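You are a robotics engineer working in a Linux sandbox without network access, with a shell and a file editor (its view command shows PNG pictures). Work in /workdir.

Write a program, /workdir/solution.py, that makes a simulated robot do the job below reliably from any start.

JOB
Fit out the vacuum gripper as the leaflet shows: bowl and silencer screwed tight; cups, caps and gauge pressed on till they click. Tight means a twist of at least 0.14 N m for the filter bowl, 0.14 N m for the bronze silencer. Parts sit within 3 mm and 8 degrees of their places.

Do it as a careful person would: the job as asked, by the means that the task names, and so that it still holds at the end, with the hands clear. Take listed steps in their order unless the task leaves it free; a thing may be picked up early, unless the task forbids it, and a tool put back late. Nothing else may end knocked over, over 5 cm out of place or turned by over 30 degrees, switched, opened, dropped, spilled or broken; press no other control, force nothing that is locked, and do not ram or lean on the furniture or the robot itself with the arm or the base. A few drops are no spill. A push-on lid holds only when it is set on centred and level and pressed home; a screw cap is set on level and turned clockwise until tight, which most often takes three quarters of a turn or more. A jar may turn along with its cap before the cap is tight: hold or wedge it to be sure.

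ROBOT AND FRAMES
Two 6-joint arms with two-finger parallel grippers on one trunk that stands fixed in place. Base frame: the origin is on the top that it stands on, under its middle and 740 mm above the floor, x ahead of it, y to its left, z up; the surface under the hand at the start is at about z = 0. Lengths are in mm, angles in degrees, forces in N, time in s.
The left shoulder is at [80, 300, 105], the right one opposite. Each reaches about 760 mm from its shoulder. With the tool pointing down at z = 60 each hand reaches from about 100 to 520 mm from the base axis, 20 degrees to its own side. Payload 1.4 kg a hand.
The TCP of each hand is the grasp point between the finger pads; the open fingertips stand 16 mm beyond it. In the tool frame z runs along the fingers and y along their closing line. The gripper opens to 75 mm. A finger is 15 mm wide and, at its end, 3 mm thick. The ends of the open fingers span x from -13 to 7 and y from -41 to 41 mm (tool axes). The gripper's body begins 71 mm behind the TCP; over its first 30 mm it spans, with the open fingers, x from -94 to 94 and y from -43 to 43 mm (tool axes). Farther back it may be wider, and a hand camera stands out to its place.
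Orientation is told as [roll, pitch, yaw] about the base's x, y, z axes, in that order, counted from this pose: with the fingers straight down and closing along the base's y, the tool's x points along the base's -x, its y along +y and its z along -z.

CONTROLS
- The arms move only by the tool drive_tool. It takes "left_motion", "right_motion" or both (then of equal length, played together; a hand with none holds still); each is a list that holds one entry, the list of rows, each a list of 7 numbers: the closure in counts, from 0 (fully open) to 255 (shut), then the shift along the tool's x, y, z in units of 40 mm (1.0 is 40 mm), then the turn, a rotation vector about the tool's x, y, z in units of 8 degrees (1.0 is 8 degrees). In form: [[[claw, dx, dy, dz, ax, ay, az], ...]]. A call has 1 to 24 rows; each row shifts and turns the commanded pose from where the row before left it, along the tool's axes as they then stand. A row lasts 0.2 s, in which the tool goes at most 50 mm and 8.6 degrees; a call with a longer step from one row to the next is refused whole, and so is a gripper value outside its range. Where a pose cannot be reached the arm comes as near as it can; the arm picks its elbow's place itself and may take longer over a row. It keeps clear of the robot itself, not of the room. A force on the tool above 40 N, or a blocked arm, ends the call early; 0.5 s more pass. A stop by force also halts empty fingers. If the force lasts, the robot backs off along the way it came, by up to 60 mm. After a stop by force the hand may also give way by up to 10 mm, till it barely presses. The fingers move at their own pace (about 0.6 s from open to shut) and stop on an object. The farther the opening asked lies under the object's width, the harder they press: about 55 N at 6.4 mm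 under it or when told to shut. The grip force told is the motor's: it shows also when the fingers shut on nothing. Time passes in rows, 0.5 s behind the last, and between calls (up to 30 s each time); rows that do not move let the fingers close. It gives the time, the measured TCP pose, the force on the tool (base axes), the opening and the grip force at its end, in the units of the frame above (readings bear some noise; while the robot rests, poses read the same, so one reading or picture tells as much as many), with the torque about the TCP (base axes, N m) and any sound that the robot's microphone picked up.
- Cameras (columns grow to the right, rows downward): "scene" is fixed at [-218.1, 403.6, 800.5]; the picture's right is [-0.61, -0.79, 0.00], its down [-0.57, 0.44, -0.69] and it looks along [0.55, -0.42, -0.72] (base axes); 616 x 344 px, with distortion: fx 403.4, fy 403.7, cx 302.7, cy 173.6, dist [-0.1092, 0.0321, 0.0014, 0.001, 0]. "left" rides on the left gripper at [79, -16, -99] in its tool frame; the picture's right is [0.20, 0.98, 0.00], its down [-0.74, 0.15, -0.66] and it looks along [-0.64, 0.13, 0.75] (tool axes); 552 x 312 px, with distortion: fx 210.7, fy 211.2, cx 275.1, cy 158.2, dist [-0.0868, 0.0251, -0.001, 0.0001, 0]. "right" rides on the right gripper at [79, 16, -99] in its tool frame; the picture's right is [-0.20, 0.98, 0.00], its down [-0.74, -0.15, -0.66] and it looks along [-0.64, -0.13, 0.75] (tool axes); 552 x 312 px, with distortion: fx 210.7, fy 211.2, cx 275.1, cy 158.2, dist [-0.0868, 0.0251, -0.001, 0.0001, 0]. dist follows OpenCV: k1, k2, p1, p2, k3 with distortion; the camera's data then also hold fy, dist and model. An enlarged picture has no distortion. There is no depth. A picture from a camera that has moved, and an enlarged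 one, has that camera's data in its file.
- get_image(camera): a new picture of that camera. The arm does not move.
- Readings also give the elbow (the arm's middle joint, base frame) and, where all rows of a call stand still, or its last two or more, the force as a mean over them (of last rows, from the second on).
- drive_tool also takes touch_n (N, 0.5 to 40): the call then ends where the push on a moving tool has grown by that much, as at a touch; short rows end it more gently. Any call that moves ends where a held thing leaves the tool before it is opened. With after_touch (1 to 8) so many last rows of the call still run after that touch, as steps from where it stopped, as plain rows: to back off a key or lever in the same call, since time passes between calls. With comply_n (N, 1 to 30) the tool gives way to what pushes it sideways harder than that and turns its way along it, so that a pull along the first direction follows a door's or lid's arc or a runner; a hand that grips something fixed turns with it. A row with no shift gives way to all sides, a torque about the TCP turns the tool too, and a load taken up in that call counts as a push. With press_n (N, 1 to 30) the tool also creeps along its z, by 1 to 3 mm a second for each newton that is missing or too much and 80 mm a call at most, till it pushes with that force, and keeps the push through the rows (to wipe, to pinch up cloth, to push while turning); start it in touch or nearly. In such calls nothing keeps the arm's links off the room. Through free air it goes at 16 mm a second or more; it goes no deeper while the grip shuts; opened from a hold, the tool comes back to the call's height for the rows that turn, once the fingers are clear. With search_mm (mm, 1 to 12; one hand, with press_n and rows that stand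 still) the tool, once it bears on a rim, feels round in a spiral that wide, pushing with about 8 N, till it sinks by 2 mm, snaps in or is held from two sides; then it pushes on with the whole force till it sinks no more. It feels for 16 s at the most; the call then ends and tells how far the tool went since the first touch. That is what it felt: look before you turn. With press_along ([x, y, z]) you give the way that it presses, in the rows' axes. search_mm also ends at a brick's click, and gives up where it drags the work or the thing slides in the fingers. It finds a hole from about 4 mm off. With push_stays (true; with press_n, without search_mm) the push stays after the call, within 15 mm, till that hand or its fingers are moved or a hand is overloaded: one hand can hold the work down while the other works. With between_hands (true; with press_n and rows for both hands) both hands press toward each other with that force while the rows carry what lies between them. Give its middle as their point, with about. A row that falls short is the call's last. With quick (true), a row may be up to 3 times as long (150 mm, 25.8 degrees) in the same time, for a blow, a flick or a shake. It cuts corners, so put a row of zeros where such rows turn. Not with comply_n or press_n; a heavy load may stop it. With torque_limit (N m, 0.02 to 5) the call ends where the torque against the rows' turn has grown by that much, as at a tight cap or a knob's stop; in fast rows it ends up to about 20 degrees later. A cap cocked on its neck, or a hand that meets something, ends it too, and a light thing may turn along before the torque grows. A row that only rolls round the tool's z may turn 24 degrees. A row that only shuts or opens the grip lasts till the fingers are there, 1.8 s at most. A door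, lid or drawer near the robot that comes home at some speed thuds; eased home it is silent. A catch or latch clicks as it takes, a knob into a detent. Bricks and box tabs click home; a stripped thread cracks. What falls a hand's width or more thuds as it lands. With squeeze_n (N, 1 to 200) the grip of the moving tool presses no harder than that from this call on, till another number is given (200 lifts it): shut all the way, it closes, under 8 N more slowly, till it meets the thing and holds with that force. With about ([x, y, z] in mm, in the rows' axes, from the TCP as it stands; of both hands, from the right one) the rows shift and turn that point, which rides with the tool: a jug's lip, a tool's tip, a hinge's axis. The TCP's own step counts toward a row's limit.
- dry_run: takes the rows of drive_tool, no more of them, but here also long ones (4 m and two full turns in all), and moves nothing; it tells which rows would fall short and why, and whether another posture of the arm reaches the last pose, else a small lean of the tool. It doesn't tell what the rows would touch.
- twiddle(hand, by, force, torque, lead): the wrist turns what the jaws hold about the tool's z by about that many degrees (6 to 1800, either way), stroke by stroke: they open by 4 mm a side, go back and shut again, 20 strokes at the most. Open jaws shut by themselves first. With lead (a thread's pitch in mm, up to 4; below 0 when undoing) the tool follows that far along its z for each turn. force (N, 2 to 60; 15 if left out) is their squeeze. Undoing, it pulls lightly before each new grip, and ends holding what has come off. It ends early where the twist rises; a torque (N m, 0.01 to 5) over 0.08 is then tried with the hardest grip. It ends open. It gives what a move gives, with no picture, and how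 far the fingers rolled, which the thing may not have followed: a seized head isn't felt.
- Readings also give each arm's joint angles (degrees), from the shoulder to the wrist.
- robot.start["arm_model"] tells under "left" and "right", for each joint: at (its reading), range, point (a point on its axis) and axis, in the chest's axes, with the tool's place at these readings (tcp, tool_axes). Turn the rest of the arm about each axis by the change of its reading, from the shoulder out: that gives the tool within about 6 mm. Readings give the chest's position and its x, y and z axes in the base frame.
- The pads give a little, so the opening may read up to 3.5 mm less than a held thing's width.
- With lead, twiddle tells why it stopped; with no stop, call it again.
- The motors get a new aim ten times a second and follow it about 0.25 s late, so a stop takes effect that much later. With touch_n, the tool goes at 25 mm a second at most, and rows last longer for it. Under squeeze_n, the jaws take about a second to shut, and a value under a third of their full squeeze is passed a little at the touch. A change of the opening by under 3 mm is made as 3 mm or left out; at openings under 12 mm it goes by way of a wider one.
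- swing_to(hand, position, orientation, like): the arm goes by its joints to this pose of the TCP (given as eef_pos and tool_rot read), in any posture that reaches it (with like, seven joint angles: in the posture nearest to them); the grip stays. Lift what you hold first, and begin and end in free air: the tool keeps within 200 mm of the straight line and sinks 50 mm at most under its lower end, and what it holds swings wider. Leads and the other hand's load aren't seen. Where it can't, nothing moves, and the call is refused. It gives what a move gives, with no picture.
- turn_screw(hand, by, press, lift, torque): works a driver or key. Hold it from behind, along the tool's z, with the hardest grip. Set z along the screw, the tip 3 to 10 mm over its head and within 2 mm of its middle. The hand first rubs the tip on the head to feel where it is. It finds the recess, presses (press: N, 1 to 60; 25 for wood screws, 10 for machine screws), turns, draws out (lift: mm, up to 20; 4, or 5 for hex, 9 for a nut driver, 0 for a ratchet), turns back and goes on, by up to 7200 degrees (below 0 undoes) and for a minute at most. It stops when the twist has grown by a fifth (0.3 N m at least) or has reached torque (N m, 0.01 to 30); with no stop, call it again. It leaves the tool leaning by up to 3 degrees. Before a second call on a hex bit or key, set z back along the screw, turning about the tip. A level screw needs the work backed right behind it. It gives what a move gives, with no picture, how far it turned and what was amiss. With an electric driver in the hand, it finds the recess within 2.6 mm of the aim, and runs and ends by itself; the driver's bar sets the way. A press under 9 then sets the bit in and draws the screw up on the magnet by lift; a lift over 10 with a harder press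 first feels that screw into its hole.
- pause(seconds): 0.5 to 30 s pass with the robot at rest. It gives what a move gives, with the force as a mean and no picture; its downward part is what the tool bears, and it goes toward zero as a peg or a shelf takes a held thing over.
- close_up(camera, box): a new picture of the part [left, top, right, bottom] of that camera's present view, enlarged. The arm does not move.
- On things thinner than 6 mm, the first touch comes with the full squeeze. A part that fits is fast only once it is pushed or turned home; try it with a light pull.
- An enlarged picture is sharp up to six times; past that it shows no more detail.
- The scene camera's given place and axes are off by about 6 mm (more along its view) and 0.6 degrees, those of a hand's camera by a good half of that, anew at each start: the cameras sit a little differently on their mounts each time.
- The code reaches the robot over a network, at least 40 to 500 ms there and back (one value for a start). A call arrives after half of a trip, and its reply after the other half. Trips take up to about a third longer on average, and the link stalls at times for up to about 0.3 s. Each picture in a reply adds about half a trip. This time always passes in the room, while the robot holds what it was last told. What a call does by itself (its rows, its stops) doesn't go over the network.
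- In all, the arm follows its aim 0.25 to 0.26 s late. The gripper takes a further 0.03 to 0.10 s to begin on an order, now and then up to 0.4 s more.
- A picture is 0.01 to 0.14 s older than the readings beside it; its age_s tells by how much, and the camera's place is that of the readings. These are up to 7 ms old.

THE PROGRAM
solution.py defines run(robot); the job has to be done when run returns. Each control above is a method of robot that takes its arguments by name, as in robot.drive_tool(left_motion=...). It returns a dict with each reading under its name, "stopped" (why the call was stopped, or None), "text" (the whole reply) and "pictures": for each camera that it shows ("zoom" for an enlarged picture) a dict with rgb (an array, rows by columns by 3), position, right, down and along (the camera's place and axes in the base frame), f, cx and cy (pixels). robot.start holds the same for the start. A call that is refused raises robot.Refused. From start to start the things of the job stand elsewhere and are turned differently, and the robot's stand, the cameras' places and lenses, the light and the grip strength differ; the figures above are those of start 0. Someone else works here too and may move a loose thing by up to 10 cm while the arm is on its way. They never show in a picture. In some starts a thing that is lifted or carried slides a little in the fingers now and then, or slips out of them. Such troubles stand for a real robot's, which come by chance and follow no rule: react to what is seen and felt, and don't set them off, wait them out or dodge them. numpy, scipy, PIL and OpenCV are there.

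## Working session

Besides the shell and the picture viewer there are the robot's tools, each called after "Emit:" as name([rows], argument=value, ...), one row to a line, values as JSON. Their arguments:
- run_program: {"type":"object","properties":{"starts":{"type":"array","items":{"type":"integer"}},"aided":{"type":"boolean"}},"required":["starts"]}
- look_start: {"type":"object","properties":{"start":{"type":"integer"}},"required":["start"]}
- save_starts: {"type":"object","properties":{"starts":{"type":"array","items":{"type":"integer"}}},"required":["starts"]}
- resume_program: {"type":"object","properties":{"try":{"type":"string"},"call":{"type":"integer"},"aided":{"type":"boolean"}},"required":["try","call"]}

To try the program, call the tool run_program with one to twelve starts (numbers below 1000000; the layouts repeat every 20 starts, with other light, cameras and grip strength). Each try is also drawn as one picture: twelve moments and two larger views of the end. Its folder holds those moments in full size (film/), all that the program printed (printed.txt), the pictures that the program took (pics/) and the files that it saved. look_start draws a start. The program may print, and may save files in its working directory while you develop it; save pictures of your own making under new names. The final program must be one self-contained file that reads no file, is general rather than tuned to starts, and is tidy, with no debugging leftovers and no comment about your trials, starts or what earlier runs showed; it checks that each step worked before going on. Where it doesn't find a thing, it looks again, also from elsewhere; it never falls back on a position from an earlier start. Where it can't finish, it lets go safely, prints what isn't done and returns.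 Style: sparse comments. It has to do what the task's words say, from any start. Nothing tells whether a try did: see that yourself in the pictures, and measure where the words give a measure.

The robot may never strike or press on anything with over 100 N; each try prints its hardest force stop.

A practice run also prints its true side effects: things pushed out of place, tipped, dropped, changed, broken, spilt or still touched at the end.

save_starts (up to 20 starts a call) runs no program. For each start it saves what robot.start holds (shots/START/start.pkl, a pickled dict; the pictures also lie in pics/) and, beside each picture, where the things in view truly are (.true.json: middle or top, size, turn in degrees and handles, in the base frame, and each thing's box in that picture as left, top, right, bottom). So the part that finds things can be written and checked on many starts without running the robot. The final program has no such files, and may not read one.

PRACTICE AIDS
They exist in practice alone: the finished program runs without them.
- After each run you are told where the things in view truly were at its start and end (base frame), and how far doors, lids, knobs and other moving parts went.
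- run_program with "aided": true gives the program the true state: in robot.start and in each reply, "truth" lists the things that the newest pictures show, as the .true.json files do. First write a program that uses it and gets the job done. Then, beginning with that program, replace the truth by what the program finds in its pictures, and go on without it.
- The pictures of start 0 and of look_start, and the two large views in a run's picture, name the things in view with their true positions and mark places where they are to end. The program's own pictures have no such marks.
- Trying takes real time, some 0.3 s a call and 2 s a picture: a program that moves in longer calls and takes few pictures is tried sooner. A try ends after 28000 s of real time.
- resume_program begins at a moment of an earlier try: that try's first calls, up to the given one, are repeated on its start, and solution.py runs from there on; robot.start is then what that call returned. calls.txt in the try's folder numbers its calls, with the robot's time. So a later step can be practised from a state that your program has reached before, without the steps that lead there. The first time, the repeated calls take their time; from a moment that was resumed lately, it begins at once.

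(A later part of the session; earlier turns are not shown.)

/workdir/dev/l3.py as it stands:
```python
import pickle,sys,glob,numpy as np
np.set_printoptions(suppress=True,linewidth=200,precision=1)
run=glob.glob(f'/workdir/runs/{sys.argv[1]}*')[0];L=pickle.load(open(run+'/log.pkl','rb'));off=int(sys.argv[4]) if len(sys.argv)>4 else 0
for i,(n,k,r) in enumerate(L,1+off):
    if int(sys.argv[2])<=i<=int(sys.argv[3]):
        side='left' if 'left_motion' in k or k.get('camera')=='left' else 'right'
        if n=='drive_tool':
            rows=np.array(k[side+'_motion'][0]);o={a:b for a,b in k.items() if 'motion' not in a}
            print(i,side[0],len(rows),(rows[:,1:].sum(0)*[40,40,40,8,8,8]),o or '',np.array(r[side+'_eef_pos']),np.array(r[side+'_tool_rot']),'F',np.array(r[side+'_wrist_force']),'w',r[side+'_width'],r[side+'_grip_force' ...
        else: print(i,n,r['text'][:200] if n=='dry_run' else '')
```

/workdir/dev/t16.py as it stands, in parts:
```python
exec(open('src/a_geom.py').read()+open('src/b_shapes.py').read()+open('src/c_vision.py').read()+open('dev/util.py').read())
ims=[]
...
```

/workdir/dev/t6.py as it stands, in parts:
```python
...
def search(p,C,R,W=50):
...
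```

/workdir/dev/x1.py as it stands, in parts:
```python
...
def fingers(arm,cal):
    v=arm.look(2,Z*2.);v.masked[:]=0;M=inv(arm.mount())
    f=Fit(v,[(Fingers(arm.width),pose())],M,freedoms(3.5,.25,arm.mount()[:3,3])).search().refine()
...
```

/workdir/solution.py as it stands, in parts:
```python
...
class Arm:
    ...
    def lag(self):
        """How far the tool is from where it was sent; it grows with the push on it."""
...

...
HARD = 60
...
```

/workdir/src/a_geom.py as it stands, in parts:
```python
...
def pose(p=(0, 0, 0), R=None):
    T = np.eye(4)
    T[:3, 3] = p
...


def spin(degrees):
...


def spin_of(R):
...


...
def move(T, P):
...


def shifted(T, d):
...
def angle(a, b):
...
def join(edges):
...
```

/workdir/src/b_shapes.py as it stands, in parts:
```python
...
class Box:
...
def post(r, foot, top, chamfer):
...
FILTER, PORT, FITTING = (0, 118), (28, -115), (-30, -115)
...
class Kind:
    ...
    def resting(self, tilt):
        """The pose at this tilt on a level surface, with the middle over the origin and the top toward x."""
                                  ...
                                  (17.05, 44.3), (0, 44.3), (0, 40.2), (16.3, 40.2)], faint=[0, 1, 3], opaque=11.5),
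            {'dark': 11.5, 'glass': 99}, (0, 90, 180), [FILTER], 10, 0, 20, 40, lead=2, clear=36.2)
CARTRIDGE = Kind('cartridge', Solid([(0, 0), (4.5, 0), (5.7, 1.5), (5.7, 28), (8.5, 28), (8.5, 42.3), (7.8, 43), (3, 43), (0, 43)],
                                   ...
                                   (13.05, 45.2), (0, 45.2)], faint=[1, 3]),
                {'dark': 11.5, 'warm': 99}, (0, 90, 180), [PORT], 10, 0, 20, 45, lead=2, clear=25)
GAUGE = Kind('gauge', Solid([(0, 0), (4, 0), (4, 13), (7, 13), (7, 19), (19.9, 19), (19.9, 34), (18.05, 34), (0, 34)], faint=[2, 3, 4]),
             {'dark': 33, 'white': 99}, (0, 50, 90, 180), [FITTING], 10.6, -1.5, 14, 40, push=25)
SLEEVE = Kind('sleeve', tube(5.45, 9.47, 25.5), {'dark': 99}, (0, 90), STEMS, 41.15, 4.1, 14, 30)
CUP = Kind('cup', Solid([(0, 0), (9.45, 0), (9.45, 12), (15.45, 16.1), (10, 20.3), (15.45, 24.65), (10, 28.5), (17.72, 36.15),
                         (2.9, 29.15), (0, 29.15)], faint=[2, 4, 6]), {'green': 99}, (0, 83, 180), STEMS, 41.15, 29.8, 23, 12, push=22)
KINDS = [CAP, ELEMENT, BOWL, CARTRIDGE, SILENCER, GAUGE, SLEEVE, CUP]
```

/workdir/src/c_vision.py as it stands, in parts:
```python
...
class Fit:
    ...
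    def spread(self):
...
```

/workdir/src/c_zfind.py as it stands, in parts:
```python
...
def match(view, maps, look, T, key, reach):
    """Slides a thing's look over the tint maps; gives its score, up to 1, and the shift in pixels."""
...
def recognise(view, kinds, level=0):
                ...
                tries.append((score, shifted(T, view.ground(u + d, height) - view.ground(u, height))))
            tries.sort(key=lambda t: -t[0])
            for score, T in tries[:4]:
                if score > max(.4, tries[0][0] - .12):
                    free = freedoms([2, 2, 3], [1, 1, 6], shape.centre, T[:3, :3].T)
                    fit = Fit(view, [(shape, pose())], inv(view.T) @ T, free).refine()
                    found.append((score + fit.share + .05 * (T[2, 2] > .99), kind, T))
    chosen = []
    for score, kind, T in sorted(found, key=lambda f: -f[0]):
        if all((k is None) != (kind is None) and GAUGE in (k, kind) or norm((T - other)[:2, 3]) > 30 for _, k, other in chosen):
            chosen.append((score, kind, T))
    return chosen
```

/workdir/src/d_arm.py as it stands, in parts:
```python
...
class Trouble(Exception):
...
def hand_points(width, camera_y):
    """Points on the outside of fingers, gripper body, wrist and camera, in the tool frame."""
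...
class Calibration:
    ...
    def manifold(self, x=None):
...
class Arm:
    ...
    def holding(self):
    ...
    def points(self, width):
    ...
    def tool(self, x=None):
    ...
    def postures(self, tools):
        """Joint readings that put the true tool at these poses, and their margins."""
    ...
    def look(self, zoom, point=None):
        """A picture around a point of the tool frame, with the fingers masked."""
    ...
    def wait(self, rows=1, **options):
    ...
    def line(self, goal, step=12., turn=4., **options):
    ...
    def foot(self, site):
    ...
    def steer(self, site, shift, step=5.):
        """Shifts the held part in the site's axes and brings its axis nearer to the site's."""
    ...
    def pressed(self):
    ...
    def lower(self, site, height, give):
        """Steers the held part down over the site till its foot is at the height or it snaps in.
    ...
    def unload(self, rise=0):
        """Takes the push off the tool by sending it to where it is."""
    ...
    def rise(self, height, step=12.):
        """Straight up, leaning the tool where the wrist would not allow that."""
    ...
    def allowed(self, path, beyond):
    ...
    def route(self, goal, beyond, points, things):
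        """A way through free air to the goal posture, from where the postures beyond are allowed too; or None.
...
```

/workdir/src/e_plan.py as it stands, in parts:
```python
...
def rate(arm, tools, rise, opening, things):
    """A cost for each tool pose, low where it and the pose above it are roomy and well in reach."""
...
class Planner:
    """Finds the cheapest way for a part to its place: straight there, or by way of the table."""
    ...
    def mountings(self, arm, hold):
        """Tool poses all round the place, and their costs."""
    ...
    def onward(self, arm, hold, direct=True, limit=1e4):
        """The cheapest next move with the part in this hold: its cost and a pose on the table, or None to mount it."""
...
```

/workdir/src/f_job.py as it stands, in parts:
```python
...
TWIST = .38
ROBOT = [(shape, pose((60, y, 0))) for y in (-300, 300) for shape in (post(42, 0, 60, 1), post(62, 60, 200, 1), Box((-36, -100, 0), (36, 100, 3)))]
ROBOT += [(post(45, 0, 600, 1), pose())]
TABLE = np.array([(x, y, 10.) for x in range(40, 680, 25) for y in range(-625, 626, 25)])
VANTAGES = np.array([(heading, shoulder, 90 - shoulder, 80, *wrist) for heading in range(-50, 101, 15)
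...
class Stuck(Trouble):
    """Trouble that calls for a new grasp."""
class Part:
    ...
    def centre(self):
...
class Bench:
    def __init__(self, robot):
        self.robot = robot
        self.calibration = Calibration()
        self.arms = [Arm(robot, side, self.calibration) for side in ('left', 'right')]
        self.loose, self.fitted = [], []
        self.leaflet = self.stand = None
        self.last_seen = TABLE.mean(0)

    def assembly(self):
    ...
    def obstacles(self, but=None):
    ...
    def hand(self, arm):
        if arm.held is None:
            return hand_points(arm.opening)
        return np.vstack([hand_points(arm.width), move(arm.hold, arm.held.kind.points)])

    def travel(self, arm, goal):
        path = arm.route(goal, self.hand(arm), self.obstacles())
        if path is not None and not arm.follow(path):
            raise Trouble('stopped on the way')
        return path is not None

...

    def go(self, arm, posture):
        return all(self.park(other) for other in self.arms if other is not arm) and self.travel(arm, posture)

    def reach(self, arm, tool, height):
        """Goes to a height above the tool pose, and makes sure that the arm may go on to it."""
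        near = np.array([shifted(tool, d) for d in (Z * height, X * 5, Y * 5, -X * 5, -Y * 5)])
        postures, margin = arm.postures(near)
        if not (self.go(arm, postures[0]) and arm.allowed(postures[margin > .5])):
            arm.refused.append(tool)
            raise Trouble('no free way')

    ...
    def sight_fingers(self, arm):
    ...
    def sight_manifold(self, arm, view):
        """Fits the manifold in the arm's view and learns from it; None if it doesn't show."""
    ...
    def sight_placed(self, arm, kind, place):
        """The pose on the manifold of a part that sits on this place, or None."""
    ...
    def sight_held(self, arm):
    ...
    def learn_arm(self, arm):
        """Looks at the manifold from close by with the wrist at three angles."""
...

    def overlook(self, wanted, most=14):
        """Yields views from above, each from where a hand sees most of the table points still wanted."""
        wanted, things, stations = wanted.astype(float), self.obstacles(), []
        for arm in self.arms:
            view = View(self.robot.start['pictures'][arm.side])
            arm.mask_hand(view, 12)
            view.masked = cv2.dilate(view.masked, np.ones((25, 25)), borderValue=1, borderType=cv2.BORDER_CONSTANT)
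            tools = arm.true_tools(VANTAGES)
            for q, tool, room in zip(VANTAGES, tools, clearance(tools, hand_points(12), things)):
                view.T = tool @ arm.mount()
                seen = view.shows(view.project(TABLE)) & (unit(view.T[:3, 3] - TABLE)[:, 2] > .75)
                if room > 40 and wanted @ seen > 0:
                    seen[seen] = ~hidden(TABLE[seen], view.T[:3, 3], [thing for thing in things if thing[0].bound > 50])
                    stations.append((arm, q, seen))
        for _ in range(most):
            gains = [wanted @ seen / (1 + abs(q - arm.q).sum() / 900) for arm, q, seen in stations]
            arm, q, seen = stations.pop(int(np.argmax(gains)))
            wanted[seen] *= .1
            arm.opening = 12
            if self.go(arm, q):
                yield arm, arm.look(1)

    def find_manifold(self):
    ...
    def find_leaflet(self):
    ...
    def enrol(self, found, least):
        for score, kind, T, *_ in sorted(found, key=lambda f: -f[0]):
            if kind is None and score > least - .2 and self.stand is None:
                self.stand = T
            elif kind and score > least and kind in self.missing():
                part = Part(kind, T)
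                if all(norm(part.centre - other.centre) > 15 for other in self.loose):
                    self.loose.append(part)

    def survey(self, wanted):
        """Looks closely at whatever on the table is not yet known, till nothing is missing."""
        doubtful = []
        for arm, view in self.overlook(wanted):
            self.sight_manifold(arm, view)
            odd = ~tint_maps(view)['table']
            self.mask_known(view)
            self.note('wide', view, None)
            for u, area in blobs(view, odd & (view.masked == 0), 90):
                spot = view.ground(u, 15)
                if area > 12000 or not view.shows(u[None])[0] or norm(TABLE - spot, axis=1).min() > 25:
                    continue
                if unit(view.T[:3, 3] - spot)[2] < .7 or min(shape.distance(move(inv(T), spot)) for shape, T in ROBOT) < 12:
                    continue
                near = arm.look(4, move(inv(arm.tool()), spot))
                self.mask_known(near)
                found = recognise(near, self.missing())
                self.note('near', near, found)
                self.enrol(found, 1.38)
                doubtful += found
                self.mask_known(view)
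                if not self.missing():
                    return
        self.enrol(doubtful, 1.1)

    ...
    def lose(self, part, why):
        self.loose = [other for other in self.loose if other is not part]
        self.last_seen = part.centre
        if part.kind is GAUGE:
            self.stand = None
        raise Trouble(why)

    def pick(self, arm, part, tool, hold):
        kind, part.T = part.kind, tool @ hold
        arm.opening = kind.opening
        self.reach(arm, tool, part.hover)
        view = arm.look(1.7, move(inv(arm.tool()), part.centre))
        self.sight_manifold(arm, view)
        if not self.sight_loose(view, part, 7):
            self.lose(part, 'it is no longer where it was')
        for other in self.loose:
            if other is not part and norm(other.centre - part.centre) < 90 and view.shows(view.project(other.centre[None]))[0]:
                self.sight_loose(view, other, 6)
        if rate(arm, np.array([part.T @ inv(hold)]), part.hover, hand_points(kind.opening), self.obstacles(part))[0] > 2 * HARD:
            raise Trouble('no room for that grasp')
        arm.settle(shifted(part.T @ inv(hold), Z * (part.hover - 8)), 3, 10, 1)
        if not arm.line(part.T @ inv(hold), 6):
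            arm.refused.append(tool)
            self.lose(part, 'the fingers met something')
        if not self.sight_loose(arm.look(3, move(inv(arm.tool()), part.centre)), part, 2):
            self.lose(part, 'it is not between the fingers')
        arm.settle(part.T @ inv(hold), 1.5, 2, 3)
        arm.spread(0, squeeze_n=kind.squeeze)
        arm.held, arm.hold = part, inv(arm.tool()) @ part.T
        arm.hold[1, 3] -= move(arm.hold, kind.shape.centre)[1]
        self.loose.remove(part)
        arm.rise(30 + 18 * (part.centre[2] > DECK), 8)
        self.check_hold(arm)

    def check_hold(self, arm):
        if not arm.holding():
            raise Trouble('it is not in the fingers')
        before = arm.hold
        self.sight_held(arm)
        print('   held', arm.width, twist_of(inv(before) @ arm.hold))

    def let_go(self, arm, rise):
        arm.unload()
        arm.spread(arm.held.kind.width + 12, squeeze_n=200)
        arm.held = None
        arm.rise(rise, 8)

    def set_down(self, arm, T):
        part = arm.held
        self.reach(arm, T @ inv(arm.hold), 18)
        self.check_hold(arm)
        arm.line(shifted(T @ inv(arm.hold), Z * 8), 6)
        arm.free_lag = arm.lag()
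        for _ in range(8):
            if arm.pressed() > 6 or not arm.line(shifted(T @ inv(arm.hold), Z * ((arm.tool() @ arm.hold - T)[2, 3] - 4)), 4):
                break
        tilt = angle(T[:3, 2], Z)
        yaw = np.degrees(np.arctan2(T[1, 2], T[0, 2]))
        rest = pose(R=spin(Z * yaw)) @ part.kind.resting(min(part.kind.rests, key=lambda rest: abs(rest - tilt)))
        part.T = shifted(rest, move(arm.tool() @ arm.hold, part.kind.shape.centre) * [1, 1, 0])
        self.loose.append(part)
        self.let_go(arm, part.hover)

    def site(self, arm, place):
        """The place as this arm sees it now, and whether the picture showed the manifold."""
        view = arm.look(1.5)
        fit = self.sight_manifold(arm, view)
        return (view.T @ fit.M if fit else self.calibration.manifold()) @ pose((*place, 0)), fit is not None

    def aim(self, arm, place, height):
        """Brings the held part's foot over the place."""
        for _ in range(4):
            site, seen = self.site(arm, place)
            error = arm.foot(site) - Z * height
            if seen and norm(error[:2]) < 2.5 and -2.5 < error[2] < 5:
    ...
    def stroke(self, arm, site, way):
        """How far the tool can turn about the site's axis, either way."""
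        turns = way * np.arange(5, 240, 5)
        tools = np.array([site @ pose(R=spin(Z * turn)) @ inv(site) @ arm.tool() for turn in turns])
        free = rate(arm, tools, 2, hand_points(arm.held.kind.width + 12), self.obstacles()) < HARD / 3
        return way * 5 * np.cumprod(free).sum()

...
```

```bash
cd /workdir; python3 - <<'E'
import re,glob,numpy as np
for run in sorted(glob.glob('runs/02[01]_start*')):
    L=[l for l in open(run+'/log.txt') if 'stops so far' not in l or 'left the' in l or 'slip' in l]
    cur='';k=0;out=[]
    for l in L:
        m=re.match(r'(\w[\w ]*) plan ',l)
        if m: cur=m[1];k=0
        m=re.match(r'   held ([\d.]+) \[(.*)\]',l)
        if m:
            v=np.array(m[2].split(),float);k+=1
            if (k>1 and (np.linalg.norm(v[:3])>2.5 or np.linalg.norm(v[3:])>4) and cur!='cup') or np.linalg.norm(v[:3])>6 or np.linalg.norm(v[3:])>9: out.append(f'{cur}#{k} {v}')
        if re.search('slip|left the tool|thud|not in the fingers|no longer|not between|met something|not on its|not home',l): out.append(l.strip()[:130])
    print(run);print('   '+'\n   '.join(out))
E
```

```text
runs/020_start41
   cap: the fingers met something 92
   sleeve: the fingers met something 588
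   sleeve: it is no longer where it was 662
   sleeve: the fingers met something 676
   sleeve: the fingers met something 689
   sleeve: the fingers met something 702
   sleeve: the fingers met something 715
   sleeve: the fingers met something 728
   sleeve: the fingers met something 741
   sleeve: the fingers met something 754
   sleeve: the fingers met something 767
runs/020_start43
   filter element: it is no longer where it was 148
   filter element: it is no longer where it was 160
   filter element: it is no longer where it was 188
   filter element: it is not between the fingers 203
   filter element#2 [-1.2  0.1 -0.2  0.4  4.7  0.1]
   [415] drive_tool: stopped in row 5 (right hand): the held thing left the tool; the commanded pose is now the measured one
   silencer: it is not in the fingers 415
   [482] drive_tool: stopped in row 5 (right hand): the held thing left the tool; the commanded pose is now the measured one
runs/020_start59
   [341] drive_tool: stopped in row 5 (right hand): the held thing left the tool; the commanded pose is now the measured one
   silencer: it is not in the fingers 341
   cup: it is no longer where it was 778
runs/021_start60
   [756] drive_tool: stopped in row 1 (right hand): the held thing left the tool; the commanded pose is now the measured one
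   [817] drive_tool: stopped in row 1 (right hand): the held thing left the tool; the commanded pose is now the measured one
   [856] drive_tool: stopped in row 1 (right hand): the held thing left the tool; the commanded pose is now the measured one
runs/021_start62
   silencer#6 [-3.2 -0.   0.9  0.4  8.7  0. ]
   [937] drive_tool: stopped in row 1 (left hand): the held thing left the tool; the commanded pose is now the measured one
   cup#4 [-6.2  0.1  1.  -0.4  9.4  0.5]
   cup#5 [-6.6 -0.2  1.2 -0.1  9.4  0.7]
   cup#6 [-6.  -0.8  1.7  0.2  4.2  0.5]
   cup#7 [-5.2  0.   0.4 -0.4 11.9  0.6]
   cup: it is no longer where it was 1045
   [1060] drive_tool: stops so far: 1, the hardest at 44 N | stopped in row 1 (left hand): the held thing left the tool; the commande
   cup: it is no longer where it was 1177
   [1189] drive_tool: stops so far: 1, the hardest at 44 N | stopped in row 1 (left hand): the held thing left the tool; the commande
   cup#5 [-6.7  0.9  0.9  0.7  9.9  0.3]
   cup: it is no longer where it was 1297
   [1310] drive_tool: stops so far: 1, the hardest at 44 N | stopped in row 1 (left hand): the held thing left the tool; the commande
   [1356] drive_tool: stops so far: 1, the hardest at 44 N | stopped in row 2 (left hand): the held thing left the tool; the commande
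   [1383] drive_tool: stops so far: 1, the hardest at 44 N | stopped in row 1 (right hand): the held thing left the tool; the command
   cup: it is no longer where it was 1524
   [1545] drive_tool: stops so far: 1, the hardest at 44 N | stopped in row 5 (left hand): the held thing left the tool; the commande
   cup: it is no longer where it was 1558
   cup: it is not between the fingers 1592
   cup: it is not between the fingers 1622
   [1638] drive_tool: stops so far: 1, the hardest at 44 N | stopped in row 1 (right hand): the held thing left the tool; the command
   cup: it is no longer where it was 1654
   [1669] drive_tool: stops so far: 1, the hardest at 44 N | stopped in row 1 (left hand): the held thing left the tool; the commande
   [1698] drive_tool: stops so far: 1, the hardest at 44 N | stopped in row 1 (right hand): the held thing left the tool; the command
   cup: it is not between the fingers 1755
   cup: it is not between the fingers 1791
   cup: it is no longer where it was 1805
   cup: it is not between the fingers 1818
   cup: it is no longer where it was 1832
   cup: it is not between the fingers 1845
   cup: it is no longer where it was 1859
   cup: it is not between the fingers 1873
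   cup: it is no longer where it was 1887
   cup: it is not between the fingers 1900
   cup: it is no longer where it was 1914
   cup: it is not between the fingers 1927
   cup: it is no longer where it was 1941
   cup: it is not between the fingers 1954
   cup: it is not between the fingers 1971
   cup: it is not between the fingers 1984
   cup: it is no longer where it was 1998
   cup: it is not between the fingers 2011
   cup: it is no longer where it was 2025
runs/021_start64
   [714] drive_tool: stopped in row 1 (right hand): the held thing left the tool; the commanded pose is now the measured one
   [768] drive_tool: stopped in row 3 (right hand): the held thing left the tool; the commanded pose is now the measured one
   cup#3 [ 1.5  1.2  6.8  2.2 -1.5  0.2]
   [815] drive_tool: stopped in row 1 (right hand): the held thing left the tool; the commanded pose is now the measured one
   cup#3 [-0.7  2.4  7.3  3.1 -1.1  0.3]
   [860] drive_tool: stopped in row 1 (right hand): the held thing left the tool; the commanded pose is now the measured one
   cup#3 [-3.1  1.6  7.8  2.2  4.1  0.3]
   [912] drive_tool: stopped in row 2 (left hand): the held thing left the tool; the commanded pose is now the measured one
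   cup: it is no longer where it was 1034
   [1049] drive_tool: stopped in row 2 (right hand): the held thing left the tool; the commanded pose is now the measured one
   cup#1 [-0.2 -0.3 -9.3 -0.2  3.3 -0.1]
runs/021_start65
   [828] drive_tool: stopped in row 1 (left hand): the held thing left the tool; the commanded pose is now the measured one
   [829] drive_tool: stopped in row 1 (left hand): the held thing left the tool; the commanded pose is now the measured one
   cup#5 [-8.3 -1.   2.6  1.3  6.4  1.2]
   cup: it is no longer where it was 948
   [963] drive_tool: stops so far: 1, the hardest at 46 N | stopped in row 1 (left hand): the held thing left the tool; the commanded
   cup#10 [-4.8  1.3  0.8  0.8 11.   1.1]
   [1081] drive_tool: stops so far: 1, the hardest at 46 N | stopped in row 1 (right hand): the held thing left the tool; the command
   [1144] drive_tool: stops so far: 1, the hardest at 46 N | stopped in row 1 (left hand): the held thing left the tool; the commande
   [1186] drive_tool: stops so far: 1, the hardest at 46 N | stopped in row 1 (left hand): the held thing left the tool; the commande
runs/021_start66
   cap: it is no longer where it was 108
   [847] drive_tool: stopped in row 1 (right hand): the held thing left the tool; the commanded pose is now the measured one
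   [897] drive_tool: stopped in row 1 (right hand): the held thing left the tool; the commanded pose is now the measured one
   cup#6 [-6.6  0.7  0.6  1.8 11.   0.2]
   cup#7 [-7.5  0.9  2.1 -1.1  4.7 -1.7]
   [1027] drive_tool: stopped in row 1 (right hand): the held thing left the tool; the commanded pose is now the measured one
   cup#5 [-9.9  0.8  1.9  0.8  8.8  0.5]
   [1141] drive_tool: stopped in row 1 (right hand): the held thing left the tool; the commanded pose is now the measured one
   cup#3 [-6.3 -1.8  3.  -3.   8.8 -0.8]
   cup#4 [-6.4 -0.5  1.8 -0.9  9.7  0.1]
   cup: it is no longer where it was 1258
   [1273] drive_tool: stopped in row 1 (right hand): the held thing left the tool; the commanded pose is now the measured one
   cup#3 [-6.8  0.8  3.2  1.3 10.3  0.3]
   cup#5 [-3.9 -0.7  0.  -0.4  9.9 -0.1]
   cup#6 [-4.6 -0.9  1.7 -1.5 11.3 -0.8]
   cup#7 [-8.7 -0.1  1.1 -0.6  4.5 -0.3]
   cup: it is no longer where it was 1503
   [1585] drive_tool: stopped in row 3 (left hand): the held thing left the tool; the commanded pose is now the measured one
   cup: it is no longer where it was 1643
   [1660] drive_tool: stopped in row 1 (left hand): the held thing left the tool; the commanded pose is now the measured one
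   [1775] drive_tool: stopped in row 3 (right hand): the held thing left the tool; the commanded pose is now the measured one
   cup#7 [-0.4  0.4  9.  -0.3 -3.8  0.6]
   [1826] drive_tool: stopped in row 2 (right hand): the held thing left the tool; the commanded pose is now the measured one
   [1841] drive_tool: stopped in row 3 (right hand): the held thing left the tool; the commanded pose is now the measured one
   [1876] drive_tool: stopped in row 4 (right hand): the held thing left the tool; the commanded pose is now the measured one
   [1902] drive_tool: stopped in row 4 (right hand): the held thing left the tool; the commanded pose is now the measured one
   [1907] drive_tool: stopped in row 2 (right hand): the held thing left the tool; the commanded pose is now the measured one
   [1969] drive_tool: stopped in row 2 (right hand): the held thing left the tool; the commanded pose is now the measured one
   [1991] drive_tool: stopped in row 1 (right hand): the held thing left the tool; the commanded pose is now the measured one
   [2016] drive_tool: stopped in row 2 (right hand): the held thing left the tool; the commanded pose is now the measured one
   [2017] drive_tool: stopped in row 2 (right hand): the held thing left the tool; the commanded pose is now the measured one
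   [2028] drive_tool: stopped in row 5 (right hand): the held thing left the tool; the commanded pose is now the measured one
   cup#6 [-9.3  0.9  3.9  0.2  8.1 -0.6]
   cup#7 [-2.3  0.1 -0.2 -0.3  9.5 -1.1]
   cup#5 [-7.1  0.8  1.6  1.2 10.5 -0.1]
   cup#6 [-6.1  1.1  1.5  0.9  6.7  0. ]
   cup#7 [-4.7  0.4  0.6  1.2  9.5 -0. ]
   cup: it is no longer where it was 2201
   [2280] drive_tool: stopped in row 1 (right hand): the held thing left the tool; the commanded pose is now the measured one
   cup#6 [-5.9 -0.1  2.3  0.2  4.9 -0. ]
   cup: it is no longer where it was 2612
   [2629] drive_tool: stopped in row 1 (left hand): the held thing left the tool; the commanded pose is now the measured one
runs/021_start67
   [711] drive_tool: stopped in row 1 (left hand): the held thing left the tool; the commanded pose is now the measured one
   cup: it is no longer where it was 904
   [917] drive_tool: stopped in row 1 (left hand): the held thing left the tool; the commanded pose is now the measured one
   [918] drive_tool: stopped in row 1 (left hand): the held thing left the tool; the commanded pose is now the measured one
   cup#4 [-0.4  1.  -0.5  1.   9.1  0.9]
   cup#5 [-7.7 -0.3  0.2 -0.9  2.4 -0.7]
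   cup: it is not between the fingers 1029
   [1044] drive_tool: stopped in row 1 (left hand): the held thing left the tool; the commanded pose is now the measured one
   [1133] drive_tool: stopped in row 3 (right hand): the held thing left the tool; the commanded pose is now the measured one
runs/021_start68
   [717] drive_tool: stopped in row 5 (right hand): the held thing left the tool; the commanded pose is now the measured one
   cup#4 [-8.7  0.9  5.5  0.1 11.  -0.8]
   cup#9 [-6.6  1.4  2.1 -0.4  4.7 -1. ]
   cup#10 [-3.3 -0.3 -0.3  0.4  9.7 -0.8]
   cup: it is no longer where it was 1115
   [1243] drive_tool: stopped in row 1 (right hand): the held thing left the tool; the commanded pose is now the measured one
runs/021_start69
   [714] drive_tool: stopped in row 1 (left hand): the held thing left the tool; the commanded pose is now the measured one
   cup#3 [-5.7  1.4  2.6  2.   8.5  0.4]
   cup#6 [-7.3 -0.6  2.2 -0.1  6.8 -0.6]
   cup: it is no longer where it was 824
   [839] drive_tool: stopped in row 1 (left hand): the held thing left the tool; the commanded pose is now the measured one
   cup: it is no longer where it was 965
   [979] drive_tool: stopped in row 2 (right hand): the held thing left the tool; the commanded pose is now the measured one
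   cup: it is no longer where it was 1079
   [1124] drive_tool: stopped in row 2 (right hand): the held thing left the tool; the commanded pose is now the measured one
   cup: it is not home 1207
   [1267] drive_tool: stopped in row 1 (left hand): the held thing left the tool; the commanded pose is now the measured one
   cup: it is not home 1311
runs/021_start70
   [703] drive_tool: stopped in row 1 (left hand): the held thing left the tool; the commanded pose is now the measured one
   [704] drive_tool: stopped in row 1 (left hand): the held thing left the tool; the commanded pose is now the measured one
   [740] drive_tool: stopped in row 1 (left hand): the held thing left the tool; the commanded pose is now the measured one
   [776] drive_tool: stopped in row 1 (left hand): the held thing left the tool; the commanded pose is now the measured one
runs/021_start71
   [940] drive_tool: stopped in row 1 (left hand): the held thing left the tool; the commanded pose is now the measured one
   [980] drive_tool: stopped in row 1 (left hand): the held thing left the tool; the commanded pose is now the measured one
   cup: it is no longer where it was 1114
   [1129] drive_tool: stopped in row 1 (left hand): the held thing left the tool; the commanded pose is now the measured one
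   [1144] drive_tool: stopped in row 3 (left hand): the held thing left the tool; the commanded pose is now the measured one
   cup: it is no longer where it was 1240
runs/021_start72
   
runs/021_start73
   [681] drive_tool: stopped in row 1 (left hand): the held thing left the tool; the commanded pose is now the measured one
   [764] drive_tool: stopped in row 1 (left hand): the held thing left the tool; the commanded pose is now the measured one
   [805] drive_tool: stopped in row 1 (right hand): the held thing left the tool; the commanded pose is now the measured one
```

```bash
cd /workdir; python3 - <<'E'
import re
def sub(f,a,b,n=1):
    s=open('src/'+f).read()
    assert s.count(a)>=1,(f,a)
    assert n is None or s.count(a)==n,(f,a,s.count(a))
    open('src/'+f,'w').write(s.replace(a,b))
sub('b_shapes.py','[PORT], 10, 0, 20, 45, lead=2','[PORT], 10, 0, 20, 55, lead=2')
sub('b_shapes.py','10.6, -1.5, 14, 40, push=25','10.6, -1.5, 14, 50, push=25')
sub('b_shapes.py','10, 0, 20, 40, lead=2, clear=36.2','10, 0, 20, 45, lead=2, clear=36.2')
f='f_job.py'
s=open('src/'+f).read()
s=''.join(l for l in s.splitlines(True) if not re.match(r"\s*(self\.note\(|state\(|save\(|print\()",l))
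open('src/'+f,'w').write(s)
sub(f,'''ROBOT = [(shape, pose((60, y, 0))) for y in (-300, 300) for shape in (post(42, 0, 60, 1), post(62, 60, 200, 1), Box((-36, -100, 0), (36, 100, 3)))]
ROBOT += [(post(45, 0, 600, 1), pose())]
''','''ARM_BASE = [Box((-36, -100, 0), (36, 100, 3)), post(42, 0, 60, 1), post(55, 60, 150, 1), post(45, 150, 220, 1)]
ROBOT = [(shape, pose((60, y, 0))) for y in (-300, 300) for shape in ARM_BASE] + [(post(45, 0, 600, 1), pose())]
''')
sub(f,'''        self.loose, self.fitted = [], []
''','''        self.loose, self.fitted, self.lost_at = [], [], []
''')
sub(f,'''        self.last_seen = TABLE.mean(0)
''','')
sub(f,'hand_points(arm.opening)','arm.points(arm.opening)')
sub(f,'hand_points(arm.width)','arm.points(arm.width)')
sub(f,'hand_points(12)','arm.points(12)')
sub(f,'hand_points(kind.opening)','kind.opening')
sub(f,'hand_points(arm.held.kind.width + 12)','arm.held.kind.width + 12')
sub(f,'''    def travel(self, arm, goal):
        path = arm.route(goal, self''','''    def travel(self, arm, goal, beyond=()):
        path = arm.route(goal, beyond, self''')
sub(f,'''    def go(self, arm, posture):''','''    def go(self, arm, posture, beyond=()):''')
sub(f,'and self.travel(arm, posture)','and self.travel(arm, posture, beyond)')
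sub(f,'if not (self.go(arm, postures[0]) and arm.allowed(postures[margin > .5])):','if not self.go(arm, postures[0], postures[margin > .5]):')
sub(f,'for score, kind, T, *_ in sorted','for score, kind, T in sorted')
sub(f,'def survey(self, wanted):','def survey(self, wanted, most):')
sub(f,'for arm, view in self.overlook(wanted):','for arm, view in self.overlook(wanted, most):')
sub(f,'def overlook(self, wanted, most=14):','def overlook(self, wanted, most):')
sub(f,'self.last_seen = part.centre','self.lost_at.append(part.centre)')
i=s.index('    def check_hold');
s=open('src/'+f).read()
s=s[:s.index('    def check_hold')]+'''    def check_hold(self, arm):
        if not arm.holding():
            raise Trouble('it is not in the fingers')
        self.sight_held(arm)

    def let_go(self, arm, rise):
        arm.unload(-4 * arm.snapped)
        arm.spread(arm.held.kind.width + 12, squeeze_n=200)
        arm.held, arm.snapped = None, False
        arm.rise(rise, 8)

    def set_down(self, arm, T):
        part = arm.held
        self.reach(arm, T @ inv(arm.hold), 18)
        self.check_hold(arm)
        arm.line(shifted(T @ inv(arm.hold), Z * 8), 6)
        arm.free_lag = arm.lag()
        for _ in range(8):
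            if arm.pressed() > 6 or not arm.line(shifted(T @ inv(arm.hold), Z * ((arm.tool() @ arm.hold - T)[2, 3] - 4)), 4):
                break
        tilt = angle(T[:3, 2], Z)
        yaw = np.degrees(np.arctan2(T[1, 2], T[0, 2]))
        rest = pose(R=spin(Z * yaw)) @ part.kind.resting(min(part.kind.rests, key=lambda rest: abs(rest - tilt)))
        part.T = shifted(rest, move(arm.tool() @ arm.hold, part.kind.shape.centre) * [1, 1, 0])
        self.loose.append(part)
        self.let_go(arm, part.hover)

    def site(self, arm, place):
        """The place as this arm sees it now, and whether the picture showed the manifold."""
        view = arm.look(1.5)
        fit = self.sight_manifold(arm, view)
        return (view.T @ fit.M if fit else self.calibration.manifold()) @ pose((*place, 0)), fit is not None

    def aim(self, arm, place, height):
        """Brings the held part's foot over the place."""
        for _ in range(4):
            site, seen = self.site(arm, place)
            error = arm.foot(site) - Z * height
            if seen and norm(error[:2]) < 2.5 and -2.5 < error[2] < 5:
                break
            arm.steer(site, -.9 * error)
        arm.centre(site, height + .5, .7, 2.5)
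        return site

    def ease(self, arm, site):
        """A squeezed cup wedges on the tip of its stem. Lets it spring round and slide on, and takes it again."""
        hold = arm.hold
        arm.spread(33)
        arm.centre(site, CUP.entry - 8, 1.5, 2)
        entered = self.sight_held(arm) and arm.foot(site)[2] < CUP.entry - 3
        if entered:
            arm.hold = hold
            arm.spread(41)
            arm.centre(site, CUP.seat + 2, 1.2, 2)
        arm.spread(0)
        self.check_hold(arm)
        return entered

    def enter(self, arm, place):
        """Gets the held part's foot onto or into its place; where it is blocked, tries ever farther around."""
        kind = arm.held.kind
        cost, tools = Planner(self, arm.held, place).mountings(arm, arm.hold)
        self.reach(arm, tools[cost.argmin()], kind.clear - kind.seat + 12)
        arm.snapped = False
        for attempt in range(10):
            self.check_hold(arm)
            aside = (attempt > 1) * (.9 + .08 * attempt) * np.array([np.cos(attempt * 2.4), np.sin(attempt * 2.4)])
            for height in sorted({kind.clear, kind.entry}, reverse=True):
                site = self.aim(arm, place + aside, height + 3.5)
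            entered = arm.lower(site, kind.entry - (2 if kind.lead else 3.5), 9)
            if kind is CUP and (not entered or arm.width < 28.5) and norm(arm.foot(site)[:2]) < 2.5:
                entered = self.ease(arm, site)
            if entered:
                return site
            arm.unload(kind.clear + 4 - arm.foot(site)[2])
        raise Stuck('it does not go on')

    def press(self, arm, place, site):
        """Pushes till the part clicks; it is taken anew once, since it may slide in the fingers."""
        kind = arm.held.kind
        for again in (False, True):
            if again:
                site = self.regrip(arm, place, site, 0)
            if not arm.snapped:
                arm.spread(0, squeeze_n=50)
            if arm.width > kind.width - 8:
                arm.lower(site, kind.seat - 2 - kind.grip / 2, 95)
            if arm.snapped:
                return
        raise Stuck('it does not click')

    def stroke(self, arm, site, way):
        """How far the tool can turn about the site's axis, either way."""
        turns = way * np.arange(5, 240, 5)
        tools = np.array([site @ pose(R=spin(Z * turn)) @ inv(site) @ arm.tool() for turn in turns])
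        free = rate(arm, tools, 2, arm.held.kind.width + 12, self.obstacles()) < HARD / 3
        return way * 5 * np.cumprod(free).sum()

    def regrip(self, arm, place, site, turn):
        """Opens, turns the hand about the part and takes it again."""
        part, height = arm.held, arm.foot(site)[2]
        arm.unload()
        arm.spread(part.kind.width + 13, squeeze_n=200)
        arm.turn(site, turn)
        arm.held = None
        site = self.site(arm, place)[0]
        arm.held = part
        arm.centre(site, part.kind.seat + np.clip(height - part.kind.seat, 1 if turn else 3, 6), 1, 2)
        arm.spread(0, squeeze_n=min(part.kind.squeeze, 40))
        if not arm.holding():
            raise Trouble('it is not in the fingers')
        return site

    def screw(self, arm, place, site):
        """Turns the part clockwise till it stops, then twists it well past the torque asked for."""
        arm.lower(site, -99, 7)
        total = 0
        while total < 1800:
            before, turn = arm.tool(), self.stroke(arm, site, -1)
            free = arm.turn(site, turn, torque_limit=.2)
            total -= turn if free else spin_of((inv(site) @ arm.tool() @ inv(before) @ site)[:3, :3])[2]
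            if not free and not arm.holding():
                raise Trouble('it is not in the fingers')
            if free or self.stroke(arm, site, -1) > -40:
                site = self.regrip(arm, place, site, self.stroke(arm, site, 1))
                arm.steer(site, -Z * 4)
            if not free:
                for _ in range(8):
                    arm.turn(site, -4, 2)
                    if -arm.torque @ arm.tool()[:3, 2] > TWIST:
                        return
            total += 20 * (turn > -20)
        raise Stuck('it does not get tight')

    def mount(self, arm, place):
        part, kind = arm.held, arm.held.kind
        site = self.enter(arm, place)
        if kind.push:
            self.press(arm, place, site)
        elif kind.lead:
            self.screw(arm, place, site)
        else:
            arm.lower(site, kind.seat + 1, 14)
        self.let_go(arm, kind.grip + 14)
        T = self.sight_placed(arm, kind, place)
        if T is None:
            self.lose(Part(kind, site), 'it is not on its place')
        if T[2, 3] > kind.seat + 2.5:
            self.loose.append(Part(kind, self.calibration.manifold() @ pose((*place, T[2, 3]))))
            raise Trouble('it is not home')
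        part.T = pose((*place, kind.seat))
        self.fitted.append(part)

    def fetch(self, kind, place):
        while self.lost_at:
            self.survey(np.exp(-norm(TABLE - self.lost_at.pop(), axis=1) / 120), 4)
        if not any(part.kind is kind for part in self.loose):
            self.survey(np.ones(len(TABLE)), 14)
        ways = [(Planner(self, part, place).pick(), part) for part in self.loose if part.kind is kind]
        if not ways:
            raise Trouble('none is in sight')
        (_, arm, tool, hold), part = min(ways, key=lambda way: way[0][0])
        if arm is None:
            self.lose(part, 'it cannot be grasped')
        self.pick(arm, part, tool, hold)
        return arm

    def recover(self):
        for arm in self.arms:
            arm.wait()
            if arm.held and not arm.holding():
                self.lost_at.append(arm.tool()[:3, 3] * [1, 1, 0])
                arm.held = None
                arm.spread(30, squeeze_n=200)
            if arm.tool()[2, 3] < 130:
                arm.unload()
                arm.rise(45, 8)

    def install(self, kind, place):
        direct = True
        for arm in self.arms:
            arm.refused = []
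        for _ in range(30):
            try:
                arm = next((arm for arm in self.arms if arm.held), None) or self.fetch(kind, place)
                stop = Planner(self, arm.held, place).onward(arm, arm.hold, direct or not kind.stands)[1]
                if stop is None:
                    return self.mount(arm, place)
                self.set_down(arm, stop)
                direct = True
            except (Trouble, self.robot.Refused) as trouble:
                print(f'{kind.name}: {trouble}; trying again')
                direct = not isinstance(trouble, Stuck)
                self.recover()
        raise Trouble(f'gave up on the {kind.name}')

    def prepare(self):
        for arm in self.arms:
            self.sight_fingers(arm)
        self.find_manifold()
        for arm in self.arms:
            self.learn_arm(arm)
        self.find_leaflet()
        self.survey(np.ones(len(TABLE)), 14)

    def work(self):
        for kind in KINDS:
            for place in kind.places:
                if not any(part.kind is kind and tuple(part.T[:2, 3]) == place for part in self.fitted):
                    self.install(kind, np.array(place))
'''
open('src/'+f,'w').write(s)
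E
grep -n "stands" src/*; grep -h "result" runs/021_start6[0-9]/log.txt | awk '{print}' | head -60 | cut -c1-70
```

```text
src/b_shapes.py:129:        self.stands = (0, -10, 10) if shape.outline[1, 0] > 5 else ()
src/c_zfind.py:20:    """Where a light thing stands, by points that lie on it and on the table around it; with a score up to 1."""
src/d_arm.py:78:        """Tool poses, and how far the hand stands out from each of the three joints that bear it."""
src/e_plan.py:62:            for tilt in kind.stands:
src/f_job.py:484:                stop = Planner(self, arm.held, place).onward(arm, arm.hold, direct or not kind.stands)[1]
   result [-0.4 -0.  -1.5  0.6  1.  -0. ]
   result [ 0.3 -0.1 -0.5  0.5  0.8 -0. ]
   result [-0.2  0.8  0.7  0.1  0.3  0. ]
   result [ 0.1 -0.1  0.6  0.4  0.5 -0. ]
   result [ 0.  -0.8 -0.6 -0.   1.1  0. ]
   result [-0.1 -0.3  0.6 -0.3 -0.2  0. ]
   result [-0.5 -0.2  0.  -0.3 -0.3  0. ]
   result [ 1.1  0.4 -2.1  0.3  0.3 -0. ]
   result [ 1.1 -0.4 -2.3 -0.   0.1 -0. ]
   result [ 1.3  0.4 -1.6  0.2  0.4 -0. ]
   result [ 0.3 -0.7 -1.1 -0.1  0.7  0. ]
   result [ 0.7  0.3 -1.1  0.1  0.4  0. ]
   result [ 0.5 -0.1 -1.3 -0.   0.1 -0. ]
   result [ 0.3  0.  -0.5  0.   0.2 -0. ]
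   result [-0.4  0.6  0.4 -0.2  0.3 -0. ]
   result [ 0.1  0.4 -0.9  0.1  0.4  0. ]
   result [ 0.5  0.  -0.5  0.2  0.4 -0. ]
   result [-0.4 -0.   0.2  0.1  0.3  0. ]
   result [-0.2  0.2  0.3  0.2  0.1 -0. ]
   result [-0.4 -1.4 -0.9  0.3  0.8  0. ]
   result [-0.4 -0.1  0.7 -0.3 -0.2 -0. ]
   result [-0.   0.6  0.1 -0.2 -0.4 -0. ]
   result [-0.2 -0.9 -1.4 -0.3 -0.1  0. ]
   result [ 0.2  0.5 -1.4  0.  -0.1 -0. ]
   result [-0.1 -0.9 -1.3 -0.2  0.1  0. ]
   result [-0.3 -1.2 -1.1 -0.2 -0.  -0. ]
   result [ 0.  -0.5 -0.5  0.1  0.1  0. ]
   result [ 0.3 -0.2 -0.4  0.1 -0.2  0. ]
   result [-0.1  0.2 -1.   0.4 -0.6 -0. ]
   result [ 0.7 -0.1 -0.5  0.4  0.7 -0. ]
   result [ 0.6 -0.9  0.3  0.   0.4 -0. ]
   result [ 0.3 -0.8  0.1  0.2  0.4 -0. ]
   result [-0.3  0.2 -2.2  0.1  1.3  0. ]
   result [-0.9 -0.4  0.4 -0.3  0.3 -0. ]
   result [-0.3  0.2 -0.7 -0.2 -0.3  0. ]
   result [ 1.9 -0.1 -2.7 -0.   0.3  0. ]
   result [ 1.1 -0.2 -2.6 -0.2 -0.   0. ]
   result [ 0.4 -1.3 -2.  -0.3 -0.1 -0. ]
   result [ 1.5 -0.1 -1.8  0.1  0.1 -0. ]
   result [ 0.8 -0.2 -1.1 -0.   0.3  0. ]
   result [ 0.4  0.3 -1.6  0.   0.2 -0. ]
   result [ 0.2 -0.6 -0.  -0.   0.1 -0. ]
   result [ 0.4 -0.5 -1.2 -0.1  0.2 -0. ]
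   result [ 0.4 -0.4 -0.9  0.2  0.7  0. ]
   result [-0.1  0.5 -0.2  0.2  0.6  0. ]
   result [-0.2  0.6  0.8  0.1  0.2 -0. ]
   result [0.1 0.  0.2 0.2 0.  0. ]
   result [-0.2 -0.  -0.7 -0.1  0.8 -0. ]
   result [-0.6 -1.7  0.4  0.   0.2 -0. ]
   result [-0.5  0.  -0.2 -0.  -0.1 -0. ]
   result [ 0.5  0.3 -1.3 -0.2 -0.2 -0. ]
   result [ 1.7  0.1 -2.2  0.   0.1  0. ]
   result [-0.6 -0.8 -2.  -0.1 -0.   0. ]
   result [ 0.6  1.1 -1.1  0.   0.1 -0. ]
   result [-0.1 -0.5 -0.4  0.1 -0.  -0. ]
   result [ 0.8 -1.1 -0.7 -0.   0.2 -0. ]
   result [-0.3 -0.2 -0.4 -0.   0.3  0. ]
   result [ 0.6  0.6  1.3 -0.1  0.5  0. ]
   result [-0.1  1.  -0.8  0.5  0.6  0. ]
   result [ 0.7  0.1 -0.3  0.4  0.6 -0. ]
```

```bash
cd /workdir; python3 dev/l3.py 020_start43 408 417 | cut -c1-250;  python3 dev/l3.py 020_start43 476 484 | cut -c1-250; python3 dev/l3.py 020_start59 334 343 | cut -c1-250; for s in runs/021_start*; do grep -h -B1 "twist" $s/log.txt | grep -o "total [0-9]*" | tr '\n' ' '; echo; done
```

```text
408 r 11 [138.7 -32.4  18.4  -5.9  11.9 -64.2]  [ 373.5 -213.3   65.8] [ 1.1  0.  99.8] F [5.5 2.8 0.9] w 51.7 0.2  
409 close_up 
410 r 5 [-3.3 -2.9  6.2  0.2  0.   7.1]  [ 375.2 -211.6   59.7] [ 0.9  0.4 92.9] F [-0.9 -1.1 -0.7] w 51.7 0.0  
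411 r 8 [-2.4 -1.4 38.3  0.  -0.3  1. ]  [ 378.2 -209.2   25.5] [ 0.4 -0.1 92. ] F [-0.1  0.4 -0.2] w 51.7 0.1  
412 close_up 
413 r 2 [ 0.4  2.   2.6 -0.4  0.2 -0.5]  [ 375.7 -210.3   21.8] [ 0.9  0.2 91.9] F [-3.  -0.7 -0.8] w 51.7 0.1  
414 r 1 [ 0.  0.  0.  0.  0. -0.] {'squeeze_n': 30} [ 375.5 -209.6   20.3] [ 0.7  0.1 92. ] F [0.4 1.  1.6] w 30.8 30.1  
415 r 5 [ -0.    0.2 -30.    0.   -0.   -0. ]  [ 375.  -210.9   47.7] [ 1.2  0.5 92. ] F [ 0.3 -0.6 -0.3] w 0.4 0.1 stopped in row 5 (right hand): the held thing left the tool; the commanded pose is now the measured one 
416 l 1 [ 0.  0. -0.  0. -0. -0.]  [267.9 507.3 224.5] [ -0.2 -24.7  44.8] F [-0.4  0.1 -0.3] w 54.0 0.0  
417 r 1 [ 0.  0.  0.  0. -0.  0.]  [ 374.9 -210.9   47.7] [ 1.2  0.5 92. ] F [ 0.   0.2 -0.4] w 0.4 0.1  
476 r 6 [ 6.7  0.7 29.  -0.1 -0.3  0. ]  [119.6  54.9  46. ] [  1.1 -13.4  74.9] F [-0.3 -0.1  1. ] w 52.1 0.0  
477 close_up 
478 r 1 [ 0.  0.  0. -0.  0. -0.] {'squeeze_n': 30} [119.1  53.9  44.1] [  1.  -13.1  75.1] F [ 0.2 -0.1  0.4] w 30.8 28.7  
479 r 5 [ -6.9   0.5 -29.2  -0.   -0.    0. ]  [118.4  52.1  67.4] [  1.  -12.3  75.1] F [ 0.  -0.3 -1.4] w 30.8 29.3  
480 close_up 
481 dry_run every row is in reach
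482 r 17 [   6.8 -316.9  -62.5    2.4   -0.5    8.8]  [213.2  56.  119.5] [  0.7 -16.3  72.2] F [-0.3  0.6  0.3] w 0.8 0.1 stopped in row 5 (right hand): the held thing left the tool; the commanded pose is now the measured one 
483 l 1 [-0.  0. -0. -0. -0. -0.]  [267.8 506.5 221.9] [ -0.5 -24.8  45.3] F [ 0.1 -1.1  0.4] w 43.3 0.1  
484 r 1 [-0. -0. -0.  0.  0.  0.]  [213.2  56.  119.5] [  0.7 -16.3  72.2] F [ 0.1  0.2 -1. ] w 0.8 0.1  
334 dry_run every row is in reach
335 r 11 [ 165.3 -118.8   64.9    4.1   29.4  -32.4]  [ 315.1 -339.1   70.7] [ 1.2 25.6 61. ] F [2.6 0.6 0.6] w 51.8 0.1  
336 close_up 
337 r 4 [-2.2 -2.7  5.3 -1.8  0.4  3.9]  [ 316.5 -342.5   66.7] [ 0.8 26.1 57.2] F [-4.2  0.   0. ] w 51.8 0.0  
338 r 8 [-18.8  -0.   35.   -0.8   0.    0.9]  [ 318.  -340.6   29. ] [ 0.7 26.1 55.9] F [-0.3 -0.4  0.9] w 51.8 0.0  
339 close_up 
340 r 1 [-0. -0. -0. -0.  0. -0.] {'squeeze_n': 30} [ 317.3 -340.2   27.3] [ 1.1 26.2 55.9] F [1.  0.6 0.4] w 31.1 29.8  
341 r 5 [ 12.9   0.2 -26.9   0.   -0.    0. ]  [ 316.7 -340.6   54.2] [ 1.4 26.3 56. ] F [0.2 1.3 1. ] w 2.5 0.1 stopped in row 5 (right hand): the held thing left the tool; the commanded pose is now the measured one 
342 l 1 [ 0.  0.  0.  0.  0. -0.]  [267.9 506.5 222. ] [ -0.4 -24.8  45.2] F [ 0.5 -0.1  1.1] w 53.8 0.1  
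343 r 1 [ 0.  0.  0. -0. -0.  0.]  [ 316.8 -339.9   54.3] [ 1.4 26.3 56.1] F [-0.3 -1.2 -0.3] w 0.0 39.0  
total 1083 total 1083 
total 1079 total 1085 
total 722 total 1080 
total 1081 total 1074 
total 1076 total 1079 
total 1083 total 1078 
total 1085 total 1093 
total 1083 total 1075 
total 1080 total 1081 
total 1082 total 1078 

total 1076 total 1089 
```

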